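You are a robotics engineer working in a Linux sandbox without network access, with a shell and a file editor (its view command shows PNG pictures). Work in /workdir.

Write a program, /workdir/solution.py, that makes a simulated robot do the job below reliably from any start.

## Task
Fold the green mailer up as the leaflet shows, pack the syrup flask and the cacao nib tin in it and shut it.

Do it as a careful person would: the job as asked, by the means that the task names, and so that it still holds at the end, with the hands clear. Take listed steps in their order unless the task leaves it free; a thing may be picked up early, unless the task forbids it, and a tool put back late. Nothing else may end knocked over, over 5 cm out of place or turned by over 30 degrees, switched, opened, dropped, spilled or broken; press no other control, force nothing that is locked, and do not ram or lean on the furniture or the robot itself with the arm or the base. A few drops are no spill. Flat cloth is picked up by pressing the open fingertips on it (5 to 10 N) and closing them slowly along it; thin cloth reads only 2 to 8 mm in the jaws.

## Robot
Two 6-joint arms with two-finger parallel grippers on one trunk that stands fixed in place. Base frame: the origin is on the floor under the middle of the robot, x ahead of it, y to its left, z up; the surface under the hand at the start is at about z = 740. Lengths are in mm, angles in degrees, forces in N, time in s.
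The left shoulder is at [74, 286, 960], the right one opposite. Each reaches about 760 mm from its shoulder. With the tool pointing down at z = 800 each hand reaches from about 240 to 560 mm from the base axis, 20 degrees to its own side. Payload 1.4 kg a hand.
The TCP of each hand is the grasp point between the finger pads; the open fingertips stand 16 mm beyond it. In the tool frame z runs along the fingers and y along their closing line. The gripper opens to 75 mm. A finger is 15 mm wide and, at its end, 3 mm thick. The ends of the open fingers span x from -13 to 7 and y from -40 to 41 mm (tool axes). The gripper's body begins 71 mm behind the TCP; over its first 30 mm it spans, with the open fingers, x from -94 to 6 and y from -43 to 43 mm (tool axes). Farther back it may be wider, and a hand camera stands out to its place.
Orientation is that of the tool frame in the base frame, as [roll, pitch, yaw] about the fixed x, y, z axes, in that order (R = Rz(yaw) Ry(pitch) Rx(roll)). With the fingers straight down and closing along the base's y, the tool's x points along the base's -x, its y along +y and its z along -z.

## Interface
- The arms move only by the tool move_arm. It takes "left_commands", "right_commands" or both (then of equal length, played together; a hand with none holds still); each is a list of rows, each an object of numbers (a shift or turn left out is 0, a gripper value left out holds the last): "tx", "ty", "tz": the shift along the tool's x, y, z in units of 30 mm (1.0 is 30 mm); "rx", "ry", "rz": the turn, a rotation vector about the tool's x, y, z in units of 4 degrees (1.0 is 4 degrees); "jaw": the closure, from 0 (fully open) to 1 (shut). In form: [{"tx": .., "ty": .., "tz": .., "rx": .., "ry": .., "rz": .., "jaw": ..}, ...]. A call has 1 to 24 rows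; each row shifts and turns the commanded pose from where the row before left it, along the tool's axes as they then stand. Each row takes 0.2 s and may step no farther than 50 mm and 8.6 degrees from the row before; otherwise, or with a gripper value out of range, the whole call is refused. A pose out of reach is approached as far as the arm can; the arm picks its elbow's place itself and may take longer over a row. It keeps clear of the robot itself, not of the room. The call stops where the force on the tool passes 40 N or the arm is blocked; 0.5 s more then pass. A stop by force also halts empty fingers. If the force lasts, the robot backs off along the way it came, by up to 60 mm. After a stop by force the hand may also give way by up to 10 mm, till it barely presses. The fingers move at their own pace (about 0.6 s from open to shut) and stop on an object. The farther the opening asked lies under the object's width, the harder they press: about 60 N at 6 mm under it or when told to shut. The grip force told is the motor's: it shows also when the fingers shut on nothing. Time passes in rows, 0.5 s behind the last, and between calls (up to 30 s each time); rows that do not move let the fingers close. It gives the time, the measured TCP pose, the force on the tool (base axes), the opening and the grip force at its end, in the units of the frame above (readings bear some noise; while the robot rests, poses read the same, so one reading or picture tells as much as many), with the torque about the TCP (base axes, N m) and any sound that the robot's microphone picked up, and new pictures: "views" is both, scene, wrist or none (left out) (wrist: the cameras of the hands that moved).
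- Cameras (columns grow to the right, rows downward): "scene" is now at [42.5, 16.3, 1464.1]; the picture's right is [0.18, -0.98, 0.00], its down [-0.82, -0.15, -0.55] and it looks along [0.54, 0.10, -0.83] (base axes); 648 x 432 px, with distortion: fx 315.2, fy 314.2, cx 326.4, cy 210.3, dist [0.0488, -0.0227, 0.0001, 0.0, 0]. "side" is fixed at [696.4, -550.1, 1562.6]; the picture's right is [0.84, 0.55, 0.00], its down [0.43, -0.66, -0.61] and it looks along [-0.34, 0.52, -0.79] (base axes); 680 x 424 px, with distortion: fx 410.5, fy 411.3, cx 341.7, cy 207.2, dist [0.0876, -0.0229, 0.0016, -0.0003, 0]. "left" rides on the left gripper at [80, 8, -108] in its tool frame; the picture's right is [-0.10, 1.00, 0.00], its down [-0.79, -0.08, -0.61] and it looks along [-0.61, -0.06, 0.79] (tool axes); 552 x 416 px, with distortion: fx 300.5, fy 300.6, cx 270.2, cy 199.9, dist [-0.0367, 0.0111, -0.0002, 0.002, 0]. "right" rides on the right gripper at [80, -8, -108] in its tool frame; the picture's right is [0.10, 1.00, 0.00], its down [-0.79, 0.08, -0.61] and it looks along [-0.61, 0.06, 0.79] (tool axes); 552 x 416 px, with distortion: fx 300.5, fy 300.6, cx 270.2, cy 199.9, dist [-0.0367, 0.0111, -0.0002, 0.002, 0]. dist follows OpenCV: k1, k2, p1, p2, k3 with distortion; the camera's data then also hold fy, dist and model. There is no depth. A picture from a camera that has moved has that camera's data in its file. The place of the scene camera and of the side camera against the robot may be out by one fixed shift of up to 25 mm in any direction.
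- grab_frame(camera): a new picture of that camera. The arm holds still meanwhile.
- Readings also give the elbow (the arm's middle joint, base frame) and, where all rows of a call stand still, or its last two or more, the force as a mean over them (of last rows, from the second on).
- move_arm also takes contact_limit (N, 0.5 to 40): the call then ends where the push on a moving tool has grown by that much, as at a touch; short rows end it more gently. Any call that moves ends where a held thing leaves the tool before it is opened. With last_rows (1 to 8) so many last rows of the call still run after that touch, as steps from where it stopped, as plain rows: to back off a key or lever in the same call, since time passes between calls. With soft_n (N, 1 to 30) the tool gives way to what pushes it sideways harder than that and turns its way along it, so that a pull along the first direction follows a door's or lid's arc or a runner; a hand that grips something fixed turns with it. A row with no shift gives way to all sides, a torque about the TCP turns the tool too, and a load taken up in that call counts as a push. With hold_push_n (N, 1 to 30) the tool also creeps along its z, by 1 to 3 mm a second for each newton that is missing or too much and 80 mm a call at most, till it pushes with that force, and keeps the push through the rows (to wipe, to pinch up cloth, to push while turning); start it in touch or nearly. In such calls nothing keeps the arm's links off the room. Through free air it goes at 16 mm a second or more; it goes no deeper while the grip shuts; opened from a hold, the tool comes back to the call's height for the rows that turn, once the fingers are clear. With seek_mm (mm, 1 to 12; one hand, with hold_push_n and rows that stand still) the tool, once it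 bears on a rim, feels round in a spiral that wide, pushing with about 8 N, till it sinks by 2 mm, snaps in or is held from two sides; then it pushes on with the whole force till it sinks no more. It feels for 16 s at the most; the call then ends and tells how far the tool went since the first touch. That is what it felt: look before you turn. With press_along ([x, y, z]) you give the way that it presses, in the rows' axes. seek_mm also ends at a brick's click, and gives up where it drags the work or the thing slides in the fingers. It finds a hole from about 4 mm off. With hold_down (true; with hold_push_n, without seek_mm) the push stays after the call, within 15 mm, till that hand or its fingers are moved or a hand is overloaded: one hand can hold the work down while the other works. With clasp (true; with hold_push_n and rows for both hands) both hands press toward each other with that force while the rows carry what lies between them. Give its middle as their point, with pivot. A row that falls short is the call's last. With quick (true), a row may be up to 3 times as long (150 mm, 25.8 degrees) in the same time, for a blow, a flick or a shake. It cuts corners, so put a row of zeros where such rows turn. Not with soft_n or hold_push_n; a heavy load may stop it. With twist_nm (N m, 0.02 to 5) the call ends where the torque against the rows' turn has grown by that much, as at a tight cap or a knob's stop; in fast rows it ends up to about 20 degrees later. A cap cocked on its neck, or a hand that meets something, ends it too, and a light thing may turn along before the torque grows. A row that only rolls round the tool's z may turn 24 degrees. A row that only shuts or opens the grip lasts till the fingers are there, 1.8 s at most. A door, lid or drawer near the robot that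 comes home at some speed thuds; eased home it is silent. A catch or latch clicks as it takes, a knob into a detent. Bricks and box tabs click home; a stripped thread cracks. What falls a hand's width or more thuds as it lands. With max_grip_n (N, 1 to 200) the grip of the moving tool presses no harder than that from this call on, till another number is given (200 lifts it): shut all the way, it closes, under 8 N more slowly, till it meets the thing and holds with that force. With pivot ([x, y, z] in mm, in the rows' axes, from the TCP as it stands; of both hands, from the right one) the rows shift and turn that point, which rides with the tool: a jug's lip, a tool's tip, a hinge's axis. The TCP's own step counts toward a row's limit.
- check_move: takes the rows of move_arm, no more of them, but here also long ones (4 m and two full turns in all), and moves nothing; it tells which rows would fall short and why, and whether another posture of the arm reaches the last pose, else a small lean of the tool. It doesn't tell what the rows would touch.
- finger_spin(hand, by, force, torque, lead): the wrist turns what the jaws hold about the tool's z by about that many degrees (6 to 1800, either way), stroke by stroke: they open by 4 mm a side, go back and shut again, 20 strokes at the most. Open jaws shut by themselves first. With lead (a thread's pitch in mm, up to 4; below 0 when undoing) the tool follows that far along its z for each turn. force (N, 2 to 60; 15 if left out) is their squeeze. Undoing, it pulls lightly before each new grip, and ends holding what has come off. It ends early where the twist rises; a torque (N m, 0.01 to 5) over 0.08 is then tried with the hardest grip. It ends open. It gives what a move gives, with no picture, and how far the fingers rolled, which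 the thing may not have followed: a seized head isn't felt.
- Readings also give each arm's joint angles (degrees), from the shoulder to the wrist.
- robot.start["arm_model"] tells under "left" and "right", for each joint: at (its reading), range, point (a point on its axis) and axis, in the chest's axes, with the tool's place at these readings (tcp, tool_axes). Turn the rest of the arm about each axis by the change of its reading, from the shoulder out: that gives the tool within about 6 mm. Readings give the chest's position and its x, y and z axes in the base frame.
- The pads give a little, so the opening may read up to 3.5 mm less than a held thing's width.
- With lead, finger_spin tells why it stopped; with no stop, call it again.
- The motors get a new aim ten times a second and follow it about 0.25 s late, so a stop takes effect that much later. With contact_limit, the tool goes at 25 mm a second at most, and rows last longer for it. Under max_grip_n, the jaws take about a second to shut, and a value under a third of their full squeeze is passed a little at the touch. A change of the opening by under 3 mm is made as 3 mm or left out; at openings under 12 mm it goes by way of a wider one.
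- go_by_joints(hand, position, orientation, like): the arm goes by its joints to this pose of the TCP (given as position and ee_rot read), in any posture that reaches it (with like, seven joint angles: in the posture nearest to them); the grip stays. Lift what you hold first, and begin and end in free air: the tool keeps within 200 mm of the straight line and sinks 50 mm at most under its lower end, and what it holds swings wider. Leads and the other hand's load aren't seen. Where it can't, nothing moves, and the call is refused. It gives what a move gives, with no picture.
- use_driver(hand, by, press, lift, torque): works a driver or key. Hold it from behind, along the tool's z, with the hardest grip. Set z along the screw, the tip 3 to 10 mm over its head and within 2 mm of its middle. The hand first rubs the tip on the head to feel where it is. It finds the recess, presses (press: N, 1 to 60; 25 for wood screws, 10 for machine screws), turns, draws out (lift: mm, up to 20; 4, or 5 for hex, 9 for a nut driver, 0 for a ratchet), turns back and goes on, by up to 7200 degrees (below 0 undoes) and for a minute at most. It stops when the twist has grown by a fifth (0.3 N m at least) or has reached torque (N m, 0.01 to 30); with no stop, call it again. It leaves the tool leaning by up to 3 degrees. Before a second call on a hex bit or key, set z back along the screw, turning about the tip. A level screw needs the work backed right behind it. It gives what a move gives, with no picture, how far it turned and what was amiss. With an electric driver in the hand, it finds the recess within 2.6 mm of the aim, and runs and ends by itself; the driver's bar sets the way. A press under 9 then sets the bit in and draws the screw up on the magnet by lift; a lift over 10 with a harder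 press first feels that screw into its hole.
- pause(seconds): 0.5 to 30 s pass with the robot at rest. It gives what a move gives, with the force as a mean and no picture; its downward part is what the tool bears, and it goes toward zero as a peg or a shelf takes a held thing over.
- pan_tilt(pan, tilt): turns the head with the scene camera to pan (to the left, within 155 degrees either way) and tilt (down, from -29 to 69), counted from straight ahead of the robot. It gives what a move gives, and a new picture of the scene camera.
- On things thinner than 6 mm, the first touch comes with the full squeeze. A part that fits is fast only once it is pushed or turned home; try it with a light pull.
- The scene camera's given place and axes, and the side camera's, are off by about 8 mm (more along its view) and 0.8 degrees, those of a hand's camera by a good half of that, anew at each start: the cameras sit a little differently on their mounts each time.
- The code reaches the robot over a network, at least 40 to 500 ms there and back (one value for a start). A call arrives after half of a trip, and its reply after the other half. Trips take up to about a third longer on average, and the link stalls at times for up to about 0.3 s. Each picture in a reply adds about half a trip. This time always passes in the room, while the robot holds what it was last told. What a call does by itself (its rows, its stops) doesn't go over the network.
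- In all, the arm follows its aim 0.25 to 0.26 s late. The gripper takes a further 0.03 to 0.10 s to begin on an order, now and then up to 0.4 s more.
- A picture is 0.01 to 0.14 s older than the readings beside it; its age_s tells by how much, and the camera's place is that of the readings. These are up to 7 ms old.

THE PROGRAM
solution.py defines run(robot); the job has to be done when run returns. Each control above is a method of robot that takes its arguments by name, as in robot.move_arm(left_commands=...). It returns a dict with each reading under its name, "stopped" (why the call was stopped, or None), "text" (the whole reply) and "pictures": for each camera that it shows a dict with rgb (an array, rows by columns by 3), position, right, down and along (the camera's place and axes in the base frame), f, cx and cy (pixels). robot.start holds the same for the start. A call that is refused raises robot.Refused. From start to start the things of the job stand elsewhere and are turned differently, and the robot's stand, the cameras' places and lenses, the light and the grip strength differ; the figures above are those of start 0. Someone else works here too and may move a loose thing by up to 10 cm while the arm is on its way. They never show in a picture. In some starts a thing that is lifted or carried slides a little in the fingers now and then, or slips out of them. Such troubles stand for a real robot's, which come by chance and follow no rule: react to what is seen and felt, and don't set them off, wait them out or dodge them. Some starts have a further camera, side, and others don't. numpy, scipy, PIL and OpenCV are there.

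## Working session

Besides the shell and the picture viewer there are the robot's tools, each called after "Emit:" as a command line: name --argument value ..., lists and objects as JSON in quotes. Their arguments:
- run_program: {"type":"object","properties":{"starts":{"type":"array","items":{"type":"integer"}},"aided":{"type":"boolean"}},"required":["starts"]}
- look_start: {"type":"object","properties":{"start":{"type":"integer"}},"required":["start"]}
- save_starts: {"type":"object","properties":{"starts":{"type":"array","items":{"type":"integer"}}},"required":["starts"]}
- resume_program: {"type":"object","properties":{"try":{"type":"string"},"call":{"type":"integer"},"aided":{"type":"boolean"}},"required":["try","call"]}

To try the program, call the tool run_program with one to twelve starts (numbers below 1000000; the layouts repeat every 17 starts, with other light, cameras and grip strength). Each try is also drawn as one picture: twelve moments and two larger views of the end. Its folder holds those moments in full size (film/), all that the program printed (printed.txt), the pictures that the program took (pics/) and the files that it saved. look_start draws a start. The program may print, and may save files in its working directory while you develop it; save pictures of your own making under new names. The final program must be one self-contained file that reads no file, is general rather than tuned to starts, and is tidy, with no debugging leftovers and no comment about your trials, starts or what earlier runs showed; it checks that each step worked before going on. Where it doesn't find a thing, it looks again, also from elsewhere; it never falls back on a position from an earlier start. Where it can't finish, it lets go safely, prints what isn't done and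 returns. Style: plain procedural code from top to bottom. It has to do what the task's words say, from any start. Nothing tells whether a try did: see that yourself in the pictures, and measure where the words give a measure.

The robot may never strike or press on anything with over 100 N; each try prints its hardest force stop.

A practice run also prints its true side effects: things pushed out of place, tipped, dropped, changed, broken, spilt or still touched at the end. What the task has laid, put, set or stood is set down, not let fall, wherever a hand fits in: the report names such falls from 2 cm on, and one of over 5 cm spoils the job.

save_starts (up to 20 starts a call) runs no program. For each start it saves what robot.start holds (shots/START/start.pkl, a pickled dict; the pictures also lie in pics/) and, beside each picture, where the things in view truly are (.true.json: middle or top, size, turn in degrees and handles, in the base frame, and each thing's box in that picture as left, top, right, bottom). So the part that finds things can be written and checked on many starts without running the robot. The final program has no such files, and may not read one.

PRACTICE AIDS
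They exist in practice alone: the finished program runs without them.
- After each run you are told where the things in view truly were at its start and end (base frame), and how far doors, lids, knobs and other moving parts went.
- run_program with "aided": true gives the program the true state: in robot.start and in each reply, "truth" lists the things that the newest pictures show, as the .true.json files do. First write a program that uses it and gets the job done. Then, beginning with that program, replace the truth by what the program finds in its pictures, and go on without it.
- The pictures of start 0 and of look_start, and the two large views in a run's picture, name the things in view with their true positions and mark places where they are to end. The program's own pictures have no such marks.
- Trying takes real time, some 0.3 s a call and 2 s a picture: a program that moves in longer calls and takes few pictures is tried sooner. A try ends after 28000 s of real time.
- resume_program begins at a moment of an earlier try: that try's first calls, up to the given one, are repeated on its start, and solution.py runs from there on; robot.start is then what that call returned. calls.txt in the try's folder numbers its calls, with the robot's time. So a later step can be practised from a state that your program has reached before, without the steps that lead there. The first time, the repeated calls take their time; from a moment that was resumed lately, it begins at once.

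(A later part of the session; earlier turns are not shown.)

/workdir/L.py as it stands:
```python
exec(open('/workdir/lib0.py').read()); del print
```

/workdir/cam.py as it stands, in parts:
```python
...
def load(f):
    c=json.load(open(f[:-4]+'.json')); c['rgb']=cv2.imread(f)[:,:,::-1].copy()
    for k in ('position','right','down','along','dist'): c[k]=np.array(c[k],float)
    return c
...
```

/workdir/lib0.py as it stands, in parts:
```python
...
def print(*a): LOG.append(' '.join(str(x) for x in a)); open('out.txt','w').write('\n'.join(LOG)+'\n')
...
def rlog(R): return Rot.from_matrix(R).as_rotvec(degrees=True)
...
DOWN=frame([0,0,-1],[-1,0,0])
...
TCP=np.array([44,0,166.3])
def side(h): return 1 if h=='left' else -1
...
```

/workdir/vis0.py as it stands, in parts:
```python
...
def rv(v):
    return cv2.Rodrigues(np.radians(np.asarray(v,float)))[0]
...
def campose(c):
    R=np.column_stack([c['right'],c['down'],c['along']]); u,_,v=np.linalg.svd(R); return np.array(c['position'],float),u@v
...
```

View /workdir/v/a.png

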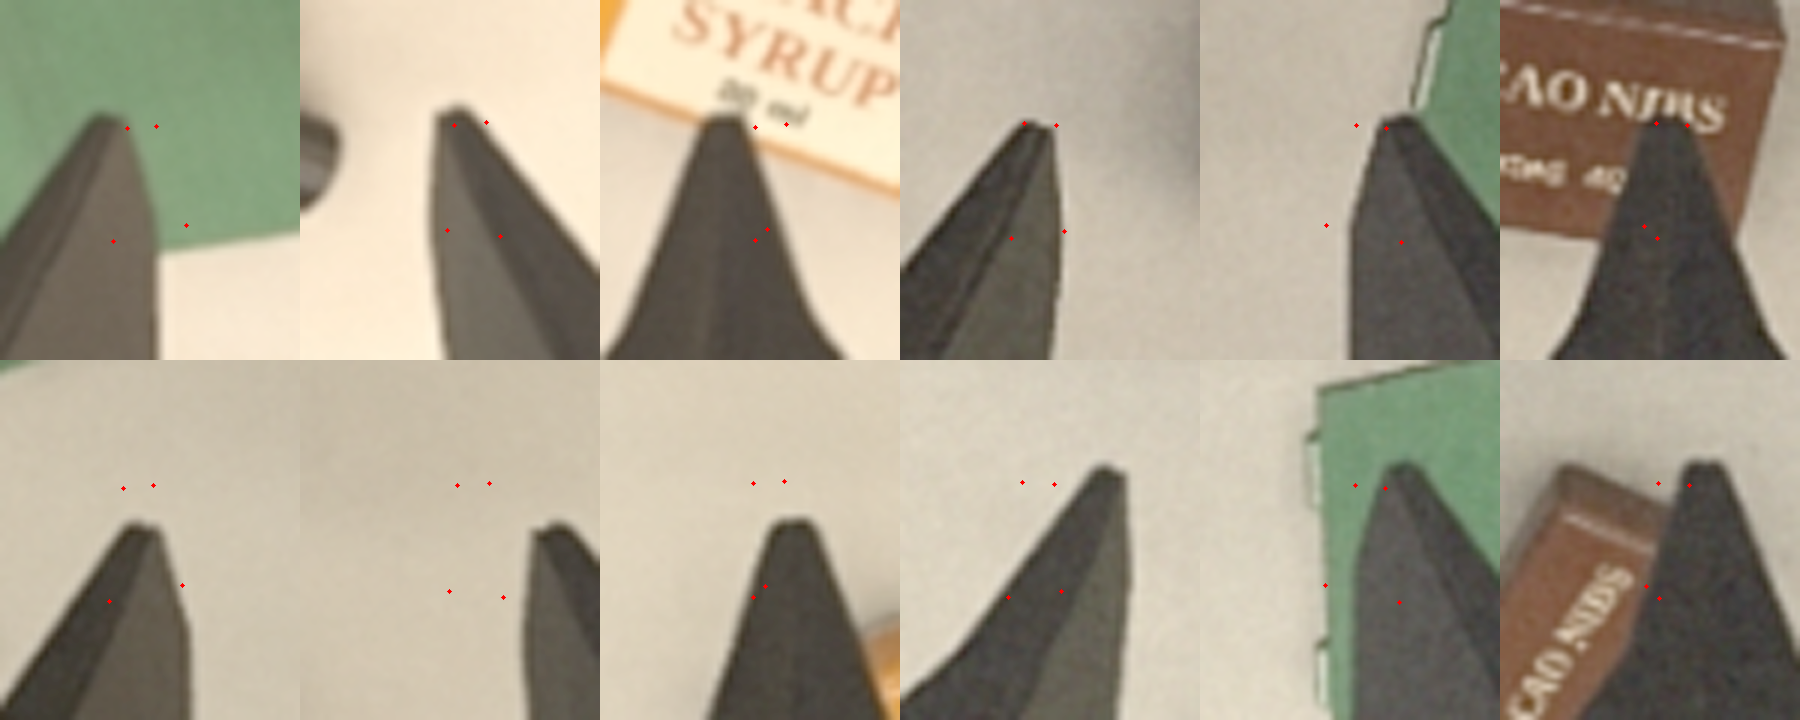

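```bash
cd /workdir && cat > t2.py <<'E'
from L import *
exec(open('vis0.py').read())
np.set_printoptions(precision=2)
C=pickle.load(open('cal.pkl','rb'))
def rot(ax,a):
    a=np.radians(a); c,s=np.cos(a),np.sin(a); R=np.zeros(a.shape+(3,3)); i,j=(ax+1)%3,(ax+2)%3
    R[...,ax,ax]=1; R[...,i,i]=c; R[...,j,j]=c; R[...,i,j]=-s; R[...,j,i]=s; return R
def chain(h,q,dl=np.zeros((6,3)),dr=np.zeros((6,3))):
    s=side(h); n=len(q); p=np.zeros((n,3)); R=np.tile(np.eye(3),(n,1,1)); O=[];A=[]
    links=[[60,300*s,960],[20,0,0],[0,0,264],[-60,0,245],[0,0,74],[0,0,0]]
    axs=[2,1,1,1,0,2]; ang=[-s*q[:,0],q[:,1],q[:,2],q[:,3]-180,s*(q[:,4]-90),s*q[:,5]]; sg=[-s,1,1,1,s,s]
    for k in range(6):
        l=np.array(links[k])+dl[k]
        if k==4: l=l*[-1,1,-1]
        p=p+R@l; R=R@rv(dr[k])@rot(axs[k],ang[k]); O.append(p); A.append(R[:,:,axs[k]]*sg[k])
    R=R@DOWN; return p+R@TCP,R,np.stack(O,1),np.stack(A,1)
def grav(h,q):
    p,R,O,A=chain(h,q); t=np.zeros((len(q),6))
    for m,c,k in [(1.2,(O[:,1]+O[:,2])/2,1),(1.0,(O[:,2]+O[:,3])/2,2),(.45,O[:,3]*.3+O[:,4]*.7,3),(.4,O[:,4]+R@[0,0,20],4),(.7,O[:,4]+R@[8,0,75],5)]:
        t[:,:k+1]+=(np.cross(c[:,None]-O,[0,0,-9.81*m/1000])*A).sum(-1)[:,:k+1]
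    return t
names=dict(off=6,mt=3,mr=3,sag=6,base=3,link=15,tilt=18,bl=6,sg=6,gain=6); idx={};k=0
for n,m in names.items(): idx[n]=slice(k,k+m); k+=m
NP=k
base=dict(off=3,mt=5,mr=.4,sag=[0,.3,.5,1.5,1.5,0])
import sys
for name,sg in [('sag',{}),('base',dict(base=[8,8,3])),('base+sg',dict(base=[8,8,3],sg=.5)),('link+sg',dict(link=3,sg=.5,base=1)),('base+bl',dict(base=[8,8,3],bl=.5,sg=.5)),('base+tilt',dict(base=[8,8,3],tilt=.4,sg=.5)),('base+gain',dict(base=[8,8,3],gain=1,sg=.5)),('all',dict(base=[8,8,3],gain=1,sg=.5,bl=.5,tilt=.4,link=3))]:
  sig=np.zeros(NP)
  for n,v in {**base,**sg}.items(): sig[idx[n]]=v
  act=sig>0
  for (st,h),D in C.items():
    qa=np.array([d['q'] for d in D]); dirn=np.sign(qa-np.roll(qa,1,0)); keep=[d['n']>100 for d in D]; dirn=dirn[keep]
    D=[d for d in D if d['n']>100]; q=qa[keep]; G=grav(h,q); p0,R0,_,_=chain(h,q)
    t=np.array([d['tool'][0] for d in D]); Q=np.array([d['tool'][1] for d in D]); T=D[0]['T']
    cp,cR=campose(D[0]['c']); cp=Q[0].T@(cp-t[0]); cR=Q[0].T@cR
    fp=np.array([d['pose'][0] for d in D]); fR=np.array([d['pose'][1] for d in D])
    W=np.array([np.linalg.cholesky(np.linalg.inv(d['cov']*2+np.diag([.3]*3+[.05]*3)**2)).T for d in D])
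    def err(y):
        x=np.zeros(NP); x[act]=y*sig[act]; g=lambda n:x[idx[n]]
        p1,R1,_,_=chain(h,q+g('off')+g('sag')*G+g('sg')*np.tanh(G/.05)+g('bl')*dirn+g('gain')*(q-q.mean(0))/100,np.r_[g('base'),g('link')].reshape(6,3),g('tilt').reshape(6,3))
        Q1=R1@R0.transpose(0,2,1)@Q; p=t+p1-p0+Q1@(cp+g('mt')); R=Q1@rv(g('mr'))@cR
        p=(p-T[0])@T[1]; R=T[1].T@R
        return p-fp,R,x
    def res(y):
        dp,R,x=err(y); e=np.c_[dp,rlog(R@fR.transpose(0,2,1))]
        return np.r_[y,(W@e[...,None]).ravel()]
    f=least_squares(res,np.zeros(act.sum()),loss='soft_l1'); dp,R,x=err(f.x)
    E=dp+(R-fR)@[0,-20,145]
    print(name,st,h,'cost %.0f'%f.cost,'rms',np.sqrt(np.mean(E**2,0)),*([n+str(x[idx[n]]) for n in ('sag','sg','bl','base','mt','gain')] if name in('all',) else []))
E
time python3 t2.py
```

```text
sag 1 left cost 122 rms [1.24 0.76 0.86]
sag 1 right cost 236 rms [2.27 1.45 1.46]
sag 12 left cost 155 rms [1.37 1.01 1.38]
sag 12 right cost 131 rms [2.03 1.22 1.05]
base 1 left cost 93 rms [1.08 0.85 0.68]
base 1 right cost 119 rms [1.4  1.11 1.16]
base 12 left cost 102 rms [1.14 1.09 1.15]
base 12 right cost 103 rms [1.6 0.9 0.8]
base+sg 1 left cost 91 rms [1.1  0.84 0.72]
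base+sg 1 right cost 115 rms [1.34 1.12 1.14]
base+sg 12 left cost 98 rms [1.14 1.04 1.21]
base+sg 12 right cost 94 rms [1.63 0.9  0.79]
link+sg 1 left cost 91 rms [1.08 0.74 0.62]
link+sg 1 right cost 127 rms [1.4  1.   1.11]
link+sg 12 left cost 96 rms [1.15 0.92 1.14]
link+sg 12 right cost 93 rms [1.73 0.82 0.69]
base+bl 1 left cost 77 rms [1.17 0.67 0.67]
base+bl 1 right cost 80 rms [1.13 0.89 1.29]
base+bl 12 left cost 84 rms [1.15 1.01 1.11]
base+bl 12 right cost 83 rms [1.6  0.82 0.74]
base+tilt 1 left cost 76 rms [0.99 0.68 0.5 ]
base+tilt 1 right cost 108 rms [1.34 1.1  1.09]
base+tilt 12 left cost 69 rms [1.06 0.83 0.83]
base+tilt 12 right cost 86 rms [1.59 0.85 0.7 ]
base+gain 1 left cost 81 rms [1.24 0.71 0.71]
base+gain 1 right cost 100 rms [1.53 1.   1.05]
base+gain 12 left cost 92 rms [1.22 0.99 1.16]
base+gain 12 right cost 84 rms [1.61 0.82 0.69]
all 1 left cost 53 rms [0.86 0.63 0.41] sag[0.   0.01 0.44 0.06 0.54 0.  ] sg[ 0.   -0.01 -0.03  0.08 -0.02 -0.39] bl[-0.09 -0.02  0.03 -0.   -0.05 -0.1 ] base[-0.91  2.18 -1.01] mt[-2.3   2.53  2.57] gain[-0.13  0.37  0.11 -0.92 -0.37 -0.18]
all 1 right cost 67 rms [1.15 0.92 1.14] sag[ 0.   -0.16  0.06  0.65  0.24  0.  ] sg[ 0.    0.04  0.01  0.08  0.04 -0.19] bl[-0.15 -0.09 -0.04 -0.02 -0.02 -0.07] base[13.68  1.1  -1.77] mt[-2.89 -1.31  0.88] gain[ 0.21  0.66 -0.9   0.05  0.09 -0.23]
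all 12 left cost 50 rms [0.96 0.77 0.73] sag[0.   0.06 0.13 0.62 0.5  0.  ] sg[ 0.   -0.02  0.    0.1  -0.03  0.01] bl[-0.06 -0.08 -0.    0.02 -0.05 -0.06] base[ 4.55  0.06 -1.62] mt[-1.84 -0.99  8.26] gain[-0.47  0.54  0.17 -0.26 -0.19 -0.13]
all 12 right cost 66 rms [1.64 0.65 0.59] sag[ 0.   -0.08  0.1   0.06  0.13  0.  ] sg[-0.    0.01  0.01  0.12  0.05  0.06] bl[-0.03  0.    0.03 -0.   -0.05 -0.15] base[-5.41 -0.77 -0.86] mt[ 3.1  -4.69 -4.56] gain[ 0.41  0.32 -0.74 -0.43 -0.17 -0.02]
real	0m10.291s
user	0m16.085s
sys	0m0.078s
```

```bash
cd /workdir
cat > core.py <<'E'
import cv2
import numpy as np
from scipy.optimize import least_squares
from scipy.spatial.transform import Rotation

HANDS = ('left', 'right')
TABLE = 740.0
CARD = 2.8
S = {}


# ---------------------------------------------------------------- geometry

def vec(*a):
    return np.array(a, float)


def norm(v):
    return float(np.linalg.norm(v))


def unit(v):
    return np.asarray(v, float) / norm(v)


def rv(v):
    return cv2.Rodrigues(np.radians(np.asarray(v, float)))[0]


def rlog(R):
    return Rotation.from_matrix(R).as_rotvec(degrees=True)


def rot(axis, angle):
    a = np.radians(np.asarray(angle, float))
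    i, j = (axis + 1) % 3, (axis + 2) % 3
    R = np.zeros(a.shape + (3, 3))
    R[..., axis, axis] = 1
    R[..., i, i] = R[..., j, j] = np.cos(a)
    R[..., j, i] = np.sin(a)
    R[..., i, j] = -np.sin(a)
    return R


def frame(z, x):
    z = unit(z)
    x = unit(np.asarray(x, float) - z * (z @ x))
    return np.column_stack([x, np.cross(z, x), z])


def compose(a, b):
    return a[0] + a[1] @ b[0], a[1] @ b[1]


def invert(a):
    return -a[1].T @ a[0], a[1].T


def blend(a, b, f):
    return a[0] + (b[0] - a[0]) * f, a[1] @ rv(rlog(a[1].T @ b[1]) * f)


# ---------------------------------------------------------------- arms

DOWN = frame([0, 0, -1], vec(-1, 0, 0))
TIP = vec(44, 0, 182.3)
LIMITS = np.array([[-148, 173], [-88, 118], [2, 175], [-88, 88], [2, 178], [-118, 118]], float)
# joint offsets, sag per N m, shift of the arm's foot, shift and turn of its camera
ARM_MEAN = vec(0, 0, 0, 0, 0, 0, 0, .05, .3, .7, .5, 0, 0, 0, 0, 0, 0, 0, 0, 0, 0)
ARM_SPREAD = vec(1, 1, 2, 3, 3, 3, .01, .15, .3, .8, .8, .01, 7, 4, 3, 5, 5, 5, .4, .4, .4)


def side(hand):
    return 1 if hand == 'left' else -1


def chain(hand, q):
    """Fingertip poses, joint places and joint axes for rows of joint angles."""
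    s = side(hand)
    q = np.atleast_2d(q)
    links = [[60, 300 * s, 960], [20, 0, 0], [0, 0, 264], [-60, 0, 245], [0, 0, -74], [0, 0, 0]]
    signs = vec(-s, 1, 1, 1, s, s)
    angles = (q - [0, 0, 0, 180, 90, 0]) * signs
    p, R, places, axes = np.zeros((len(q), 3)), np.tile(np.eye(3), (len(q), 1, 1)), [], []
    for k, axis in enumerate((2, 1, 1, 1, 0, 2)):
        p = p + R @ vec(*links[k])
        R = R @ rot(axis, angles[:, k])
        places.append(p)
        axes.append(R[:, :, axis] * signs[k])
    R = R @ DOWN
    return p + R @ TIP, R, np.stack(places, 1), np.stack(axes, 1)


def ik(hand, pose):
    """Joint angles for a fingertip pose, and their margin to the limits."""
    s = side(hand)
    w = pose[0] - pose[1] @ TIP - [60, s * 300, 960]
    heading = np.degrees(np.arctan2(w[1], w[0]))
    M = rot(2, -heading) @ pose[1] @ DOWN.T
    pitch = np.arctan2(M[0, 2], M[2, 2])
    swing = np.degrees(np.arcsin(np.clip(-M[1, 2], -1, 1)))
    roll = np.degrees(np.arctan2(M[1, 0], M[1, 1]))
    r, z = np.hypot(w[0], w[1]) - 20 + 74 * np.sin(pitch), w[2] + 74 * np.cos(pitch)
    fore, d = np.hypot(60, 245), np.hypot(r, z)
    bend = np.arccos(np.clip((d * d - 264 ** 2 - fore ** 2) / (528 * fore), -1, 1))
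    upper = np.degrees(np.arctan2(r, z) - np.arctan2(fore * np.sin(bend), 264 + fore * np.cos(bend)))
    elbow = np.degrees(bend + np.arctan2(60, 245))
    q = vec(-s * heading, upper, elbow, np.degrees(pitch) + 180 - upper - elbow, 90 + s * swing, s * roll)
    return q, min((q - LIMITS[:, 0]).min(), (LIMITS[:, 1] - q).min(), (264 + fore - d) / 2)


def true_poses(hand, q, x):
    """Where the fingertips really are at the joint readings q, given the arm's errors x."""
    _, R, O, A = chain(hand, q)
    load = np.zeros((len(O), 6))
    masses = [(1.2, (O[:, 1] + O[:, 2]) / 2, 2), (1.0, (O[:, 2] + O[:, 3]) / 2, 3),
              (.45, .3 * O[:, 3] + .7 * O[:, 4], 4), (1.1, O[:, 4] + R @ vec(5, 0, 55), 6)]
    for mass, place, k in masses:
        load[:, :k] += (np.cross(place[:, None] - O, [0, 0, -.00981 * mass]) * A).sum(-1)[:, :k]
    p, R, _, _ = chain(hand, q + x[:6] + x[6:12] * load)
    return p + x[12:15], R


def corrected(hand, pose):
    q = ik(hand, pose)[0]
    p0, R0, _, _ = chain(hand, q)
    p, R = true_poses(hand, q, S['arm'][hand])
    return pose[0] + p[0] - p0[0], R[0] @ R0[0].T @ pose[1]


def uncorrected(hand, pose):
    guess = pose
    for _ in range(4):
        p, R = corrected(hand, guess)
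        guess = guess[0] + pose[0] - p, guess[1] @ R.T @ pose[1]
    return guess


def reading(hand, reply=None):
    reply = reply or S['reply']
    R = Rotation.from_euler('xyz', reply[hand + '_ee_rot'], degrees=True).as_matrix()
    return vec(*reply[hand + '_position']) + 16 * R[:, 2], R


def tip(hand):
    return corrected(hand, reading(hand))


def aim(hand):
    return corrected(hand, S['command'][hand])


def force(hand):
    return vec(*S['reply'][hand + '_ft_force'])


def begin(robot):
    S.update(robot=robot, reply=robot.start, arm={h: ARM_MEAN.copy() for h in HANDS})
    S['command'] = {h: reading(h) for h in HANDS}


def send(paths, **options):
    """Play lists of (fingertip pose, opening or None), one row each; False if it ended early."""
    n = max(len(p) for p in paths.values())
    paths = {h: [(uncorrected(h, pose), gap) for pose, gap in p + p[-1:] * (n - len(p))] for h, p in paths.items()}
    for first in range(0, n, 24):
        arguments = {k: v for k, v in options.items() if k != 'views' or first + 24 >= n}
        for h, path in paths.items():
            rows, (p, R) = [], S['command'][h]
            for (q, Q), gap in path[first:first + 24]:
                step = np.r_[R.T @ (q - 16 * Q[:, 2] - p + 16 * R[:, 2]) / 30, rlog(R.T @ Q) / 4]
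                rows.append(dict(zip(('tx', 'ty', 'tz', 'rx', 'ry', 'rz'), step.tolist())))
                if gap is not None:
                    rows[-1]['jaw'] = float(np.clip(1 - gap / 75, 0, 1))
                p, R = q, Q
            arguments[h + '_commands'] = rows
            S['command'][h] = p, R
        S['reply'] = reply = S['robot'].move_arm(**arguments)
        if reply['stopped'] or 'as far as the arm can' in reply['text']:
            for h in paths:
                S['command'][h] = reading(h)
            return False
    return True


def through(start, poses, step=35.0, turn=7.5, gap=None):
    rows = []
    for pose in poses:
        n = int(np.ceil(max(norm(pose[0] - start[0]) / step, norm(rlog(start[1].T @ pose[1])) / turn, .1)))
        rows += [(blend(start, pose, k / n), gap) for k in range(1, n + 1)]
        start = pose
    return rows


def move(hand, *poses, step=35.0, turn=7.5, gap=None, rest=0, **options):
    rows = through(aim(hand), poses, step, turn, gap)
    return send({hand: rows + rows[-1:] * rest}, **options)


def move_both(left, right, step=35.0, gap=None, **options):
    goals = dict(left=left, right=right)
    n = max(len(through(aim(h), [goals[h]], step)) for h in HANDS)
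    return send({h: [(blend(aim(h), goals[h], k / n), gap) for k in range(1, n + 1)] for h in HANDS}, **options)


# ---------------------------------------------------------------- cameras

def camera_pose(picture):
    u, _, v = np.linalg.svd(np.column_stack([picture['right'], picture['down'], picture['along']]))
    return vec(*picture['position']), u @ v


def project(picture, pose, points):
    Y = (np.asarray(points, float) - pose[0]) @ pose[1]
    z = np.maximum(Y[..., 2], 5)
    x, y = Y[..., 0] / z, Y[..., 1] / z
    k1, k2, p1, p2, k3 = picture.get('dist', np.zeros(5))
    r = np.minimum(x * x + y * y, 2.5)
    g = 1 + r * (k1 + r * (k2 + r * k3))
    return np.stack([picture['f'] * (x * g + 2 * p1 * x * y + p2 * (r + 2 * x * x)) + picture['cx'],
                     picture.get('fy', picture['f']) * (y * g + p1 * (r + 2 * y * y) + 2 * p2 * x * y)
                     + picture['cy']], -1)


def sample(image, uv):
    return cv2.remap(image, np.float32(uv[..., 0]), np.float32(uv[..., 1]), cv2.INTER_LINEAR)


def mount(hand, x):
    p, R = S['mount'][hand]
    return p + x[15:18], rv(x[18:21]) @ R


HALF = np.array([(0, -114.6), (7, -117.5), (10, -124.6), (93, -124.6), (93, -122.5), (120, -121), (143, -108),
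                 (143, -62), (140, -58.8), (93, -58.8), (93, -57.2), (163.5, -57.2), (163.5, -53.2), (235.7, -50.8),
                 (235.7, 50.8), (163.5, 53.2), (163.5, 57.2), (93, 57.2), (93, 58.8), (140, 58.8), (143, 62),
                 (143, 108), (120, 121), (93, 122.5), (83, 127), (100, 131.7), (112.5, 138.3), (125, 148.7),
                 (135, 161), (142.5, 174), (142.5, 207.5), (83, 229), (83, 236), (77.7, 236), (77.7, 279),
                 (75.5, 288), (69, 295), (60, 297.3), (0, 297.3)], float)
OUTLINE = np.vstack([HALF, HALF[-2:0:-1] * [-1, 1]])


def rim(polygon, step=4.0):
    """Points along an anticlockwise polygon, and their outward normals."""
    points, normals = [], []
    for a, b in zip(polygon, np.roll(polygon, -1, 0)):
        n = int(norm(b - a) / step)
        for k in range(n):
            points.append([*(a + (b - a) * (k + .5) / n), 0])
            normals.append(unit([b[1] - a[1], a[0] - b[0], 0]))
    return np.array(points), np.array(normals)


def fit_flat(picture, pose, search=10):
    """The camera's pose against the flat blank, from the blank's outline, with its information matrix."""
    p, R = pose
    image = cv2.GaussianBlur(picture['rgb'].astype(np.float32), (0, 0), .7)
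    red = image[..., 0].copy()
    green = np.float32((image[..., 1] > 1.15 * red) & (image[..., 1] > 40))
    bright = np.float32((red > 100) & (image[..., 1] < 1.1 * red))
    edge, N = rim(OUTLINE)
    soft = cv2.GaussianBlur(green - bright, (0, 0), 3)
    turns = [R @ rv([a, b, 0]) for a in range(-search, search + 1) for b in range(-search, search + 1)]
    scores = [sample(soft, project(picture, (p, Q), np.stack([edge - 4 * N, edge + 4 * N]))) for Q in turns]
    R = turns[np.argmax([np.maximum(v[0], 0) @ np.maximum(-v[1], 0) for v in scores])]
    for reach in (14, 9, 5, 3, 3):
        P = edge + np.outer(((p - edge) * N).sum(1) < 0, [0, 0, CARD])
        uv = project(picture, (p, R), P)
        n = (project(picture, (p, R), P + np.cross([0, 0, 1], N)) - uv)[:, ::-1] * [1, -1]
        n *= (np.sign(((project(picture, (p, R), P + N) - uv) * n).sum(1)) / (np.hypot(*n.T) + 1e-9))[:, None]
        s = np.arange(-reach - 4, reach + 4.1, .5)
        lines = uv[:, None] + s[None, :, None] * n[:, None]
        values = sample(red, lines)
        slope = values[:, 9:-7] - values[:, 7:-9]
        good = slope * (sample(green, lines)[:, :-16] > .9) * (sample(bright, lines)[:, 16:] > .9)
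        i = np.arange(len(P))
        k = np.clip(np.argmax(good * np.exp(-(s[8:-8] / reach) ** 2 / 2), 1), 1, good.shape[1] - 2)
        ok = (good[i, k] > 12) & ((P - p) @ R[:, 2] > 30)
        if ok.sum() < 40:
            return None
        bend = np.minimum(slope[i, k - 1] - 2 * slope[i, k] + slope[i, k + 1], -1e-3)
        offset = s[8:-8][k] + .5 * np.clip(.5 * (slope[i, k - 1] - slope[i, k + 1]) / bend, -1, 1)
        found = uv + offset[:, None] * n

        def misses(x):
            d = project(picture, (p + x[:3], rv(x[3:]) @ R), P[ok]) - found[ok]
            return np.r_[(d * n[ok]).sum(1), x[:3] / 20, x[3:] / 5]

        fit = least_squares(misses, np.zeros(6), loss='cauchy', f_scale=reach / 4)
        p, R = p + fit.x[:3], rv(fit.x[3:]) @ R
    if np.median(abs(fit.fun)) > .7:
        return None
    spread = 2 * np.linalg.inv(fit.jac.T @ fit.jac) + np.diag([.5] * 3 + [.1] * 3) ** 2
    return dict(pose=(p, R), count=int(ok.sum()), weight=np.linalg.cholesky(np.linalg.inv(spread)).T)


def fingertips(hand, reply):
    """Pairs of (point in the fingertip frame, its pixel) for the finger ends in a wrist picture."""
    picture, gap = reply['pictures'][hand], reply[hand + '_opening']
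    pairs = []
    for y in ((-gap / 2 - 1, gap / 2 + 1) if gap > 20 else (0,)):
        point = vec(5.5, y, 0)
        u, v = np.int32(project(picture, S['mount'][hand], point)) - [45, 35]
        patch = cv2.GaussianBlur(picture['rgb'][v:v + 80, u:u + 90, 1].astype(np.float32), (0, 0), .6)
        patch = cv2.resize(patch, None, fx=4, fy=4, interpolation=cv2.INTER_CUBIC)
        dark = np.percentile(patch[-40:], 12)
        level = (dark + np.percentile(patch[:60], 40)) / 2
        for _ in range(2):
            count, labels, stats, _ = cv2.connectedComponentsWithStats(np.uint8(patch < level))
            rooted = [k for k in range(1, count) if stats[k, 1] + stats[k, 3] == len(patch) and stats[k, 1] > 24]
            if not rooted:
                break
            k = max(rooted, key=lambda j: stats[j, 4])
            top = stats[k, 1]
            columns = np.nonzero(labels[top:top + 10] == k)[1]
            above = patch[top - 20:top - 8, int(columns.mean())].mean()
            level = (patch[top + 10:top + 24, int(columns.mean())].mean() + above) / 2
        else:
            if np.ptp(columns) < 56 and above > 1.4 * dark:
                pairs.append((point, vec(u + (columns.mean() + .5) / 4 - .5, v + top / 4 - .5)))
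    return pairs


def box_frame(x):
    return vec(x[0], x[1], TABLE), rot(2, x[2])


def calibrate(views, tips, lenses, guess, spread):
    """Fit both arms' errors and the blank's place to wrist views of the blank and of the fingertips."""
    def unpack(y):
        arms = {h: ARM_MEAN + ARM_SPREAD * y[3 + 21 * k:24 + 21 * k] for k, h in enumerate(HANDS)}
        return guess + spread * y[:3], arms

    def misses(y):
        place, arms = unpack(y)
        out = []
        for h in HANDS:
            m = mount(h, arms[h])
            out += [(project(lenses[h], m, point) - pixel) / .7 for point, pixel in tips[h]]
            if views[h]:
                for view, *pose in zip(views[h], *true_poses(h, np.array([v['q'] for v in views[h]]), arms[h])):
                    p, R = compose(invert(box_frame(place)), compose(pose, m))
                    turn = np.degrees(cv2.Rodrigues(R @ view['pose'][1].T)[0][:, 0])
                    out.append(view['weight'] @ np.r_[p - view['pose'][0], turn])
        r = np.concatenate(out)
        return np.r_[y, r / (1 + r * r / 4) ** .25]

    fit = least_squares(misses, np.zeros(45))
    S['place'], S['arm'] = unpack(fit.x)
    return float(np.sqrt(np.mean(fit.fun[45:] ** 2)))
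E
cat > dev.py <<'E'

import pickle
np.set_printoptions(precision=1, suppress=True, linewidth=200)
LOG=[]
def log(*a):
    LOG.append(' '.join(str(x) for x in a)); open('out.txt','w').write('\n'.join(LOG)+'\n')
def W(p,R=None):
    B=box_frame(S['place'])
    return B[0]+B[1]@vec(*p) if R is None else compose(B,(vec(*p),R))
def local(pose): return compose(invert(box_frame(S['place'])),pose)
def show(tag,*hands):
    r=S['reply']
    extra=[l for l in r['text'].split('\n') if not l.startswith(('t:','left_','right_','chest','head','left joints','right joints'))]
    log(tag,'t',r['t'],*[f"| {h[0]} tip {local(tip(h))[0]} aim {local(aim(h))[0]} F {box_frame(S['place'])[1].T@force(h)} o {r[h+'_opening']}" for h in hands],'|',angles(),*extra)
def angles():
    T=S['reply'].get('truth',[]); o=[]
    for t in T:
        if 'now' in t and abs(t['now'])>.5: o.append(''.join(w[0] for w in t['name'].split()[2:])+'=%d'%t['now'])
    for t in T:
        if t['name']=='green mailer': o.append('box(%d,%d,%d,%d,t%d)'%(*t['centre'],t['yaw'],t['tilt']))
    return ' '.join(sorted(o))
def snap(*cams):
    for c in cams: S['reply']=S['robot'].grab_frame(camera=c)
def state():
    return repr({'arm':{h:np.round(S['arm'][h],4).tolist() for h in HANDS},'place':np.round(S['place'],3).tolist(),'command':{h:[np.round(a,5).tolist() for a in S['command'][h]] for h in HANDS}})
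def mark(name): open(name+'.state','w').write(state()); log('MARK',name,'t',S['reply']['t'])
def restore(robot,st):
    begin(robot); S['arm']={h:np.array(v) for h,v in st['arm'].items()}; S['place']=np.array(st['place'])
    S['command']={h:(np.array(v[0]),Rotation.from_matrix(v[1]).as_matrix()) for h,v in st['command'].items()}
def truth_place(r):
    d={t['name']:t for t in r['truth']}; P=lambda n:np.array(d['green mailer '+n]['centre'][:2])
    v=sum(P('right '+n)-P('left '+n) for n in('inner wall','wall top','outer wall','front ear','back ear') if 'green mailer right '+n in d and 'green mailer left '+n in d)
    return vec(*d['green mailer']['centre'][:2],np.degrees(np.arctan2(v[1],v[0])))
def park(h): return vec(280,330*side(h),940),DOWN
def ori(h,yaw=0,out=0,back=0):
    """box-frame orientation: yaw from camera-to-the-front, leaning to own side by out and to the front by back"""
    s=side(h); return rv([back,-s*out,0])@rot(2,90-s*yaw)@DOWN
def dev_calibrate(robot):
    begin(robot)
    S['mount']={h:compose(invert(reading(h)),camera_pose(robot.start['pictures'][h])) for h in HANDS}
    move_both(park('left'),park('right')); snap('scene')
    guess=truth_place(S['reply']); S['place']=guess
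    views={h:[] for h in HANDS}; tips={h:[] for h in HANDS}
    for h in HANDS:
        s=side(h)
        for p,o,gap in [((-s*40,-10,110),(0,10,0),75),((-s*10,-20,80),(45,25,0),0),((-s*50,40,80),(90,20,10),0),((s*10,30,100),(90,15,25),0),((-s*30,-40,70),(30,0,0),0),((-s*90,0,70),(100,0,0),0)]:
            pose=W(p,ori(h,*o)); log(h,ik(h,pose))
            move(h,pose,gap=gap,rest=1,views='wrist'); r=S['reply']
            tips[h]+=fingertips(h,r)
            f=fit_flat(r['pictures'][h],local(compose(tip(h),mount(h,S['arm'][h]))))
            if f: f['q']=ik(h,reading(h))[0]; views[h].append(f)
            log('  ',f and f['count'],[t[1] for t in tips[h][-2:]])
        move(h,park(h))
    log('cal',calibrate(views,tips,robot.start['pictures'],guess,vec(.3,.3,.1)),S['place'],S['arm'])
E
cat > e1.py <<'E'
def run(robot):
    dev_calibrate(robot); snap('scene'); mark('cal')
    for h in HANDS:
        s=side(h)
        for p,o in [((-s*50,0),(0,10,0)),((-s*130,-150),(90,0,0)),((-s*30,0),(90,30,0))]:
            R=ori(h,*o)
            move(h,W((*p,40),R)); 
            for z in (10,6,3,0,-3,-6,-10):
                move(h,W((*p,z),R),rest=2); show('touch',h)
            move(h,W((*p,60),R))
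        move(h,park(h))
E
cat core.py dev.py e1.py > solution.py
```

```text
(no output)
```

Emit:
run_program --starts '[1]' --aided true

```text
start 1: the program crashed; ended at 45 s after 17 calls; force stops 0; side effects: none; picture: runs/007_start1/film.png
truly, at the start (base frame, mm): green mailer middle [377.0, 31.0, 741.0], turned -87.0 degrees; syrup flask middle [363.0, 335.0, 751.0], turned 62.0 degrees; green mailer inside top [381.0, 31.0, 743.0], turned -87.0 degrees; cacao nib tin middle [369.0, -333.0, 750.0], turned 85.0 degrees; green mailer left outer wall middle [370.0, 159.0, 741.0], turned to -0.0 degrees (shut 90.0, open 0.0); green mailer left wall top middle [368.0, 197.0, 741.0], turned to 0.0 degrees (shut 90.0, open 0.0); green mailer right front ear middle [294.0, -89.0, 741.0], turned to -0.0 degrees (shut 90.0, open 0.0); green mailer left inner wall middle [366.0, 234.0, 741.0], turned to 0.0 degrees (shut 90.0, open 0.0); green mailer right outer wall middle [384.0, -97.0, 741.0], turned to -0.0 degrees (shut 90.0, open 0.0); green mailer right wall top middle [386.0, -134.0, 741.0], turned to 0.0 degrees (shut 90.0, open 0.0); green mailer left front ear middle [281.0, 141.0, 741.0], turned to -0.0 degrees (shut 90.0, open 0.0); green mailer right inner wall middle [388.0, -172.0, 741.0], turned to 0.0 degrees (shut 90.0, open 0.0); green mailer left back ear middle [460.0, 151.0, 741.0], turned to 0.0 degrees (shut 90.0, open 0.0); green mailer front wall middle [287.0, 26.0, 741.0], turned to 0.0 degrees (shut 90.0, open 0.0); green mailer right back ear middle [473.0, -79.0, 741.0], turned to 0.0 degrees (shut 90.0, open 0.0); green mailer back wall middle [468.0, 36.0, 741.0], turned to -0.0 degrees (shut 90.0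, open 0.0)
truly, at the end (base frame, mm): green mailer middle [377.0, 31.0, 741.0], turned -87.0 degrees; syrup flask middle [363.0, 335.0, 751.0], turned 62.0 degrees; green mailer inside top [381.0, 31.0, 743.0], turned -87.0 degrees; cacao nib tin middle [369.0, -333.0, 750.0], turned 85.0 degrees; green mailer left inner wall middle [366.0, 234.0, 741.0], turned to 0.0 degrees (shut 90.0, open 0.0); green mailer left wall top middle [368.0, 197.0, 741.0], turned to 0.0 degrees (shut 90.0, open 0.0); green mailer right inner wall middle [388.0, -172.0, 741.0], turned to 0.0 degrees (shut 90.0, open 0.0); green mailer left front ear middle [281.0, 141.0, 741.0], turned to -0.0 degrees (shut 90.0, open 0.0); green mailer left outer wall middle [370.0, 159.0, 741.0], turned to -0.0 degrees (shut 90.0, open 0.0); green mailer right wall top middle [386.0, -134.0, 741.0], turned to 0.0 degrees (shut 90.0, open 0.0); green mailer right front ear middle [294.0, -89.0, 741.0], turned to -0.0 degrees (shut 90.0, open 0.0); green mailer left back ear middle [460.0, 151.0, 741.0], turned to 0.0 degrees (shut 90.0, open 0.0); green mailer right outer wall middle [384.0, -97.0, 741.0], turned to -0.0 degrees (shut 90.0, open 0.0); green mailer front wall middle [287.0, 26.0, 741.0], turned to 0.0 degrees (shut 90.0, open 0.0); green mailer right back ear middle [473.0, -79.0, 741.0], turned to 0.0 degrees (shut 90.0, open 0.0); green mailer left lid wing middle [551.0, 149.0, 741.0], turned to 0.0 degrees (shut 90.0, open 0.0)
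truly, parts that move: green mailer left outer wall turns from 90 (shut) to 0 (open) degrees: -0 at the start, -0 to -0 on the way, -0 at the end; green mailer left wall top turns from 90 (shut) to 0 (open) degrees: 0 at the start, 0 to 0 on the way, 0 at the end; green mailer right front ear turns from 90 (shut) to 0 (open) degrees: -0 at the start, -0 to -0 on the way, -0 at the end; green mailer left inner wall turns from 90 (shut) to 0 (open) degrees: 0 at the start, 0 to 0 on the way, 0 at the end; green mailer right outer wall turns from 90 (shut) to 0 (open) degrees: -0 at the start, -0 to -0 on the way, -0 at the end; green mailer right wall top turns from 90 (shut) to 0 (open) degrees: 0 at the start, 0 to 0 on the way, 0 at the end; green mailer left front ear turns from 90 (shut) to 0 (open) degrees: -0 at the start, -0 to -0 on the way, -0 at the end; green mailer right inner wall turns from 90 (shut) to 0 (open) degrees: 0 at the start, 0 to 0 on the way, 0 at the end
Traceback (most recent call last):
  File "solution.py", line 406, in run
    dev_calibrate(robot); snap('scene'); mark('cal')
                                         ~~~~^^^^^^^
  File "solution.py", line 376, in mark
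    def mark(name): open(name+'.state','w').write(state()); log('MARK',name,'t',S['reply']['t'])
                                                                                ~~~~~~~~~~^^^^^
KeyError: 't'
```

```bash
cd /workdir && cat runs/007_start1/out.txt | cut -c1-330 | sed 's/box(377,31,741,-87,t0)//'
```

```text
left (array([29.4, 30.4, 92.9, 51.3, 81.6, 33. ]), np.float64(36.74495380970339))
   202 [array([184.1, 169.2]), array([347.7, 155. ])]
left (array([ 32.8,  28.6, 104.1,  32. ,  70. ,  -6.3]), np.float64(56.026669448881734))
   183 [array([347.7, 155. ]), array([252.7, 153.2])]
left (array([ 31.7,  25.3, 108.2,  26.6,  79.5, -53.3]), np.float64(61.44142942787779))
   157 [array([252.7, 153.2]), array([264.3, 162. ])]
left (array([ 46. ,  25.2, 107.8,  19.1,  98.8, -43. ]), np.float64(67.17285969764443))
   155 [array([264.3, 162. ]), array([264.4, 162. ])]
left (array([39.7, 37.1, 91.1, 51.8, 90. , 12.8]), np.float64(36.18041331518009))
   245 [array([264.4, 162. ]), array([264.3, 162. ])]
left (array([ 36. ,  31.3, 100.8,  48. ,  90. , -60.9]), np.float64(40.0084807678343))
   188 [array([264.3, 162. ]), array([264.5, 162. ])]
right (array([36.4, 39.7, 77.8, 57. , 81.6, 33.6]), np.float64(31.030321527620046))
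   189 [array([356.2, 170.2])]
right (array([39.5, 36.9, 90.5, 37.1, 70.1, -6. ]), np.float64(50.900649870526564))
   153 [array([356.2, 170.2]), array([273.3, 164.5])]
right (array([ 38.4,  33.5,  95.3,  31.2,  79.7, -52.9]), np.float64(56.78582971085865))
   158 [array([273.3, 164.5]), array([273.2, 164.5])]
right (array([ 51.3,  33.3,  95. ,  23.6,  98.3, -43.9]), np.float64(62.21802156093281))
   149 [array([273.2, 164.5]), array([273.2, 164.5])]
right (array([45.7, 46.3, 75. , 58.7, 90. , 12.5]), np.float64(29.293499240159832))
   228 [array([273.2, 164.5]), array([273.2, 164.2])]
right (array([ 42.3,  39.8,  86.5,  53.7,  90. , -60.8]), np.float64(34.28898858229938))
   181 [array([273.2, 164.2]), array([273.3, 164.5])]
cal 1.0326609762711378 [377.   31.  -86.8] {'left': array([-0.3, -0.1, -0.8,  1.4, -0.3,  0.2,  0. , -0. ,  0.2,  0.4,  0.6, -0. ,  3. ,  1.5, -1.4, -2.9,  1.3,  2.7, -0.3, -0. ,  0. ]), 'right': array([-0.4,  0.4, -0.9,  3.7,  0.2, -1.1, -0. , -0. ,  0.2,  0.3,  0.5, -0. , 12.5,  1.4, -2. , -3.3,  0.5,  4.3,  0.1,  0.1,  0.4])}
```

```bash
cd /workdir && python3 - <<'E'
s=open('dev.py').read()
s=s.replace("    for c in cams: S['reply']=S['robot'].grab_frame(camera=c)","    for c in cams:\n        r=S['robot'].grab_frame(camera=c); S['reply']={**S['reply'],**{k:r[k] for k in ('truth','pictures') if k in r}}")
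s=s.replace("def mark(name): open(name+'.state','w').write(state());","def mark(name): st=state(); open(name+'.state','w').write(st);")
open('dev.py','w').write(s)
E
cat > mk.sh <<'E'
#!/bin/bash
# mk.sh exp.py [statefile]
( cat core.py; [ -f box.py ] && cat box.py; cat dev.py; [ -n "$2" ] && echo "ST=$(cat $2)"; cat $1 ) > solution.py
python3 -m py_compile solution.py
E
chmod +x mk.sh; ./mk.sh e1.py
```

```text
(no output)
```

Emit:
run_program --starts '[1]' --aided true

```text
start 1: the program crashed; ended at 50 s after 20 calls; force stops 0; side effects: none; picture: runs/008_start1/film.png
truly, at the start (base frame, mm): green mailer middle [377.0, 31.0, 741.0], turned -87.0 degrees; syrup flask middle [363.0, 335.0, 751.0], turned 62.0 degrees; green mailer inside top [381.0, 31.0, 743.0], turned -87.0 degrees; cacao nib tin middle [369.0, -333.0, 750.0], turned 85.0 degrees; green mailer left outer wall middle [370.0, 159.0, 741.0], turned to -0.0 degrees (shut 90.0, open 0.0); green mailer left wall top middle [368.0, 197.0, 741.0], turned to 0.0 degrees (shut 90.0, open 0.0); green mailer right front ear middle [294.0, -89.0, 741.0], turned to -0.0 degrees (shut 90.0, open 0.0); green mailer left inner wall middle [366.0, 234.0, 741.0], turned to 0.0 degrees (shut 90.0, open 0.0); green mailer right outer wall middle [384.0, -97.0, 741.0], turned to -0.0 degrees (shut 90.0, open 0.0); green mailer right wall top middle [386.0, -134.0, 741.0], turned to 0.0 degrees (shut 90.0, open 0.0); green mailer left front ear middle [281.0, 141.0, 741.0], turned to -0.0 degrees (shut 90.0, open 0.0); green mailer right inner wall middle [388.0, -172.0, 741.0], turned to 0.0 degrees (shut 90.0, open 0.0); green mailer left back ear middle [460.0, 151.0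, 741.0], turned to 0.0 degrees (shut 90.0, open 0.0); green mailer front wall middle [287.0, 26.0, 741.0], turned to 0.0 degrees (shut 90.0, open 0.0); green mailer right back ear middle [473.0, -79.0, 741.0], turned to 0.0 degrees (shut 90.0, open 0.0); green mailer back wall middle [468.0, 36.0, 741.0], turned to -0.0 degrees (shut 90.0, open 0.0)
truly, at the end (base frame, mm): green mailer middle [377.0, 31.0, 741.0], turned -87.0 degrees; syrup flask middle [363.0, 335.0, 751.0], turned 62.0 degrees; green mailer inside top [381.0, 31.0, 743.0], turned -87.0 degrees; cacao nib tin middle [369.0, -333.0, 750.0], turned 85.0 degrees; green mailer left outer wall middle [370.0, 159.0, 741.0], turned to -0.0 degrees (shut 90.0, open 0.0); green mailer back wall middle [468.0, 36.0, 741.0], turned to -0.0 degrees (shut 90.0, open 0.0); green mailer left back ear middle [460.0, 151.0, 741.0], turned to 0.0 degrees (shut 90.0, open 0.0); green mailer front wall middle [287.0, 26.0, 741.0], turned to 0.0 degrees (shut 90.0, open 0.0); green mailer left wall top middle [368.0, 197.0, 741.0], turned to 0.0 degrees (shut 90.0, open 0.0); green mailer left front ear middle [281.0, 141.0, 741.0], turned to -0.0 degrees (shut 90.0, open 0.0); green mailer left inner wall middle [366.0, 234.0, 741.0], turned to 0.0 degrees (shut 90.0, open 0.0); green mailer right outer wall middle [384.0, -97.0, 741.0], turned to -0.0 degrees (shut 90.0, open 0.0); green mailer left lid wing middle [551.0, 149.0, 741.0], turned to 0.0 degrees (shut 90.0, open 0.0); green mailer lid middle [557.0, 41.0, 741.0], turned to -0.0 degrees (shut 90.0, open 0.0); green mailer right back ear middle [473.0, -79.0, 741.0], turned to 0.0 degrees (shut 90.0, open 0.0); green mailer right front ear middle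 [294.0, -89.0, 741.0], turned to -0.0 degrees (shut 90.0, open 0.0)
truly, parts that move: green mailer left outer wall turns from 90 (shut) to 0 (open) degrees: -0 at the start, -0 to -0 on the way, -0 at the end; green mailer left wall top turns from 90 (shut) to 0 (open) degrees: 0 at the start, 0 to 0 on the way, 0 at the end; green mailer right front ear turns from 90 (shut) to 0 (open) degrees: -0 at the start, -0 to -0 on the way, -0 at the end; green mailer left inner wall turns from 90 (shut) to 0 (open) degrees: 0 at the start, 0 to 0 on the way, 0 at the end; green mailer right outer wall turns from 90 (shut) to 0 (open) degrees: -0 at the start, -0 to -0 on the way, -0 at the end; green mailer right wall top turns from 90 (shut) to 0 (open) degrees: 0 at the start, 0 to 0 on the way, 0 at the end; green mailer left front ear turns from 90 (shut) to 0 (open) degrees: -0 at the start, -0 to -0 on the way, -0 at the end; green mailer right inner wall turns from 90 (shut) to 0 (open) degrees: 0 at the start, 0 to 0 on the way, 0 at the end
Traceback (most recent call last):
  File "solution.py", line 414, in run
    move(h,W((*p,z),R),rest=2); show('touch',h)
    ~~~~^^^^^^^^^^^^^^^^^^^^^^
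  File "solution.py", line 197, in move
    return send({hand: rows + rows[-1:] * rest}, **options)
  File "solution.py", line 178, in send
    S['reply'] = reply = S['robot'].move_arm(**arguments)
                         ~~~~~~~~~~~~~~~~~~~^^^^^^^^^^^^^
Refused: -101.46925993149581 is not a number from -50 to 50
```

```bash
cd /workdir && tail -n +25 runs/008_start1/out.txt | cut -c1-200 | sed 's/box(377,31,741,-87,t0)//'; sed -n 15,19p runs/008_start1/calls.txt
```

```text
cal 1.0675301000332573 [377.   31.  -86.9] {'left': array([-0.4, -0. , -0.5,  1.5, -0.3,  0.1,  0. , -0. ,  0.1,  0.3,  0.5, -0. ,  3.6,  0.7, -1.6, -2.9,  1.3,  2.9, -0.2, -0.1,  0. ]), 'right': arra
MARK cal t 43.4
touch t 49.6 | l tip [-52.2   2.7  13. ] aim [-50.1  -0.1  10.1] F [0.2 0.5 1.2] o 0.0 | 
15 39.5 s move_arm
16 43.4 s move_arm
17 45.5 s grab_frame
18 48.2 s move_arm
19 49.6 s move_arm
```

```bash
cd /workdir && python3 - <<'E'
s=open('core.py').read()
s=s.replace("guess[1] @ R.T @ pose[1]\n","guess[1] @ rv(rlog(R.T @ pose[1]))\n")
s=s.replace("    guess = pose\n","    guess = pose[0], rv(rlog(pose[1]))\n")
open('core.py','w').write(s)
s=open('e1.py').read()
s=s.replace("dev_calibrate(robot); snap('scene'); mark('cal')","restore(robot,ST)")
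open('e1.py','w').write(s)
E
./mk.sh e1.py runs/008_start1/cal.state
```

```text
(no output)
```

Emit:
resume_program --try "runs/008_start1" --call 16 --aided true

```text
start 1: the program ran to its end; ended at 134 s after 56 calls; force stops 0; side effects: none; picture: runs/009_start1/film.png
truly, at the start (base frame, mm): green mailer middle [377.0, 31.0, 741.0], turned -87.0 degrees; syrup flask middle [363.0, 335.0, 751.0], turned 62.0 degrees; green mailer inside top [381.0, 31.0, 743.0], turned -87.0 degrees; cacao nib tin middle [369.0, -333.0, 750.0], turned 85.0 degrees; green mailer left outer wall middle [370.0, 159.0, 741.0], turned to -0.0 degrees (shut 90.0, open 0.0); green mailer left wall top middle [368.0, 197.0, 741.0], turned to 0.0 degrees (shut 90.0, open 0.0); green mailer right front ear middle [294.0, -89.0, 741.0], turned to -0.0 degrees (shut 90.0, open 0.0); green mailer left inner wall middle [366.0, 234.0, 741.0], turned to 0.0 degrees (shut 90.0, open 0.0); green mailer right outer wall middle [384.0, -97.0, 741.0], turned to -0.0 degrees (shut 90.0, open 0.0); green mailer right wall top middle [386.0, -134.0, 741.0], turned to 0.0 degrees (shut 90.0, open 0.0); green mailer left front ear middle [281.0, 141.0, 741.0], turned to -0.0 degrees (shut 90.0, open 0.0); green mailer right inner wall middle [388.0, -172.0, 741.0], turned to 0.0 degrees (shut 90.0, open 0.0); green mailer left back ear middle [460.0, 151.0, 741.0], turned to 0.0 degrees (shut 90.0, open 0.0); green mailer front wall middle [287.0, 26.0, 741.0], turned to 0.0 degrees (shut 90.0, open 0.0); green mailer right back ear middle [473.0, -79.0, 741.0], turned to 0.0 degrees (shut 90.0, open 0.0); green mailer back wall middle [468.0, 36.0, 741.0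], turned to -0.0 degrees (shut 90.0, open 0.0)
truly, at the end (base frame, mm): green mailer middle [378.0, 31.0, 741.0], turned -87.0 degrees; syrup flask middle [363.0, 335.0, 751.0], turned 62.0 degrees; green mailer inside top [382.0, 32.0, 743.0], turned -87.0 degrees; cacao nib tin middle [369.0, -333.0, 750.0], turned 85.0 degrees; green mailer left inner wall middle [366.0, 234.0, 742.0], turned to -0.0 degrees (shut 90.0, open 0.0); green mailer left wall top middle [368.0, 197.0, 742.0], turned to -0.0 degrees (shut 90.0, open 0.0); green mailer right inner wall middle [389.0, -171.0, 742.0], turned to -0.0 degrees (shut 90.0, open 0.0); green mailer left front ear middle [282.0, 141.0, 742.0], turned to 0.0 degrees (shut 90.0, open 0.0); green mailer left outer wall middle [370.0, 159.0, 742.0], turned to 0.0 degrees (shut 90.0, open 0.0); green mailer right wall top middle [387.0, -134.0, 742.0], turned to -0.0 degrees (shut 90.0, open 0.0); green mailer right front ear middle [294.0, -88.0, 742.0], turned to 0.0 degrees (shut 90.0, open 0.0); green mailer right outer wall middle [385.0, -96.0, 742.0], turned to 0.0 degrees (shut 90.0, open 0.0); green mailer left back ear middle [461.0, 151.0, 742.0], turned to 0.0 degrees (shut 90.0, open 0.0); green mailer front wall middle [287.0, 26.0, 742.0], turned to 0.0 degrees (shut 90.0, open 0.0); green mailer right back ear middle [473.0, -79.0, 742.0], turned to 0.0 degrees (shut 90.0, open 0.0); green mailer left lid wing middle [552.0, 149.0, 742.0], turned to 0.0 degrees (shut 90.0, open 0.0)
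truly, parts that move: green mailer left outer wall turns from 90 (shut) to 0 (open) degrees: -0 at the start, -0 to -0 on the way, 0 at the end; green mailer left wall top turns from 90 (shut) to 0 (open) degrees: 0 at the start, 0 to 0 on the way, -0 at the end; green mailer right front ear turns from 90 (shut) to 0 (open) degrees: -0 at the start, -0 to -0 on the way, 0 at the end; green mailer left inner wall turns from 90 (shut) to 0 (open) degrees: 0 at the start, 0 to 0 on the way, -0 at the end; green mailer right outer wall turns from 90 (shut) to 0 (open) degrees: -0 at the start, -0 to -0 on the way, 0 at the end; green mailer right wall top turns from 90 (shut) to 0 (open) degrees: 0 at the start, 0 to 0 on the way, -0 at the end; green mailer left front ear turns from 90 (shut) to 0 (open) degrees: -0 at the start, -0 to -0 on the way, 0 at the end; green mailer right inner wall turns from 90 (shut) to 0 (open) degrees: 0 at the start, 0 to 0 on the way, -0 at the end
```

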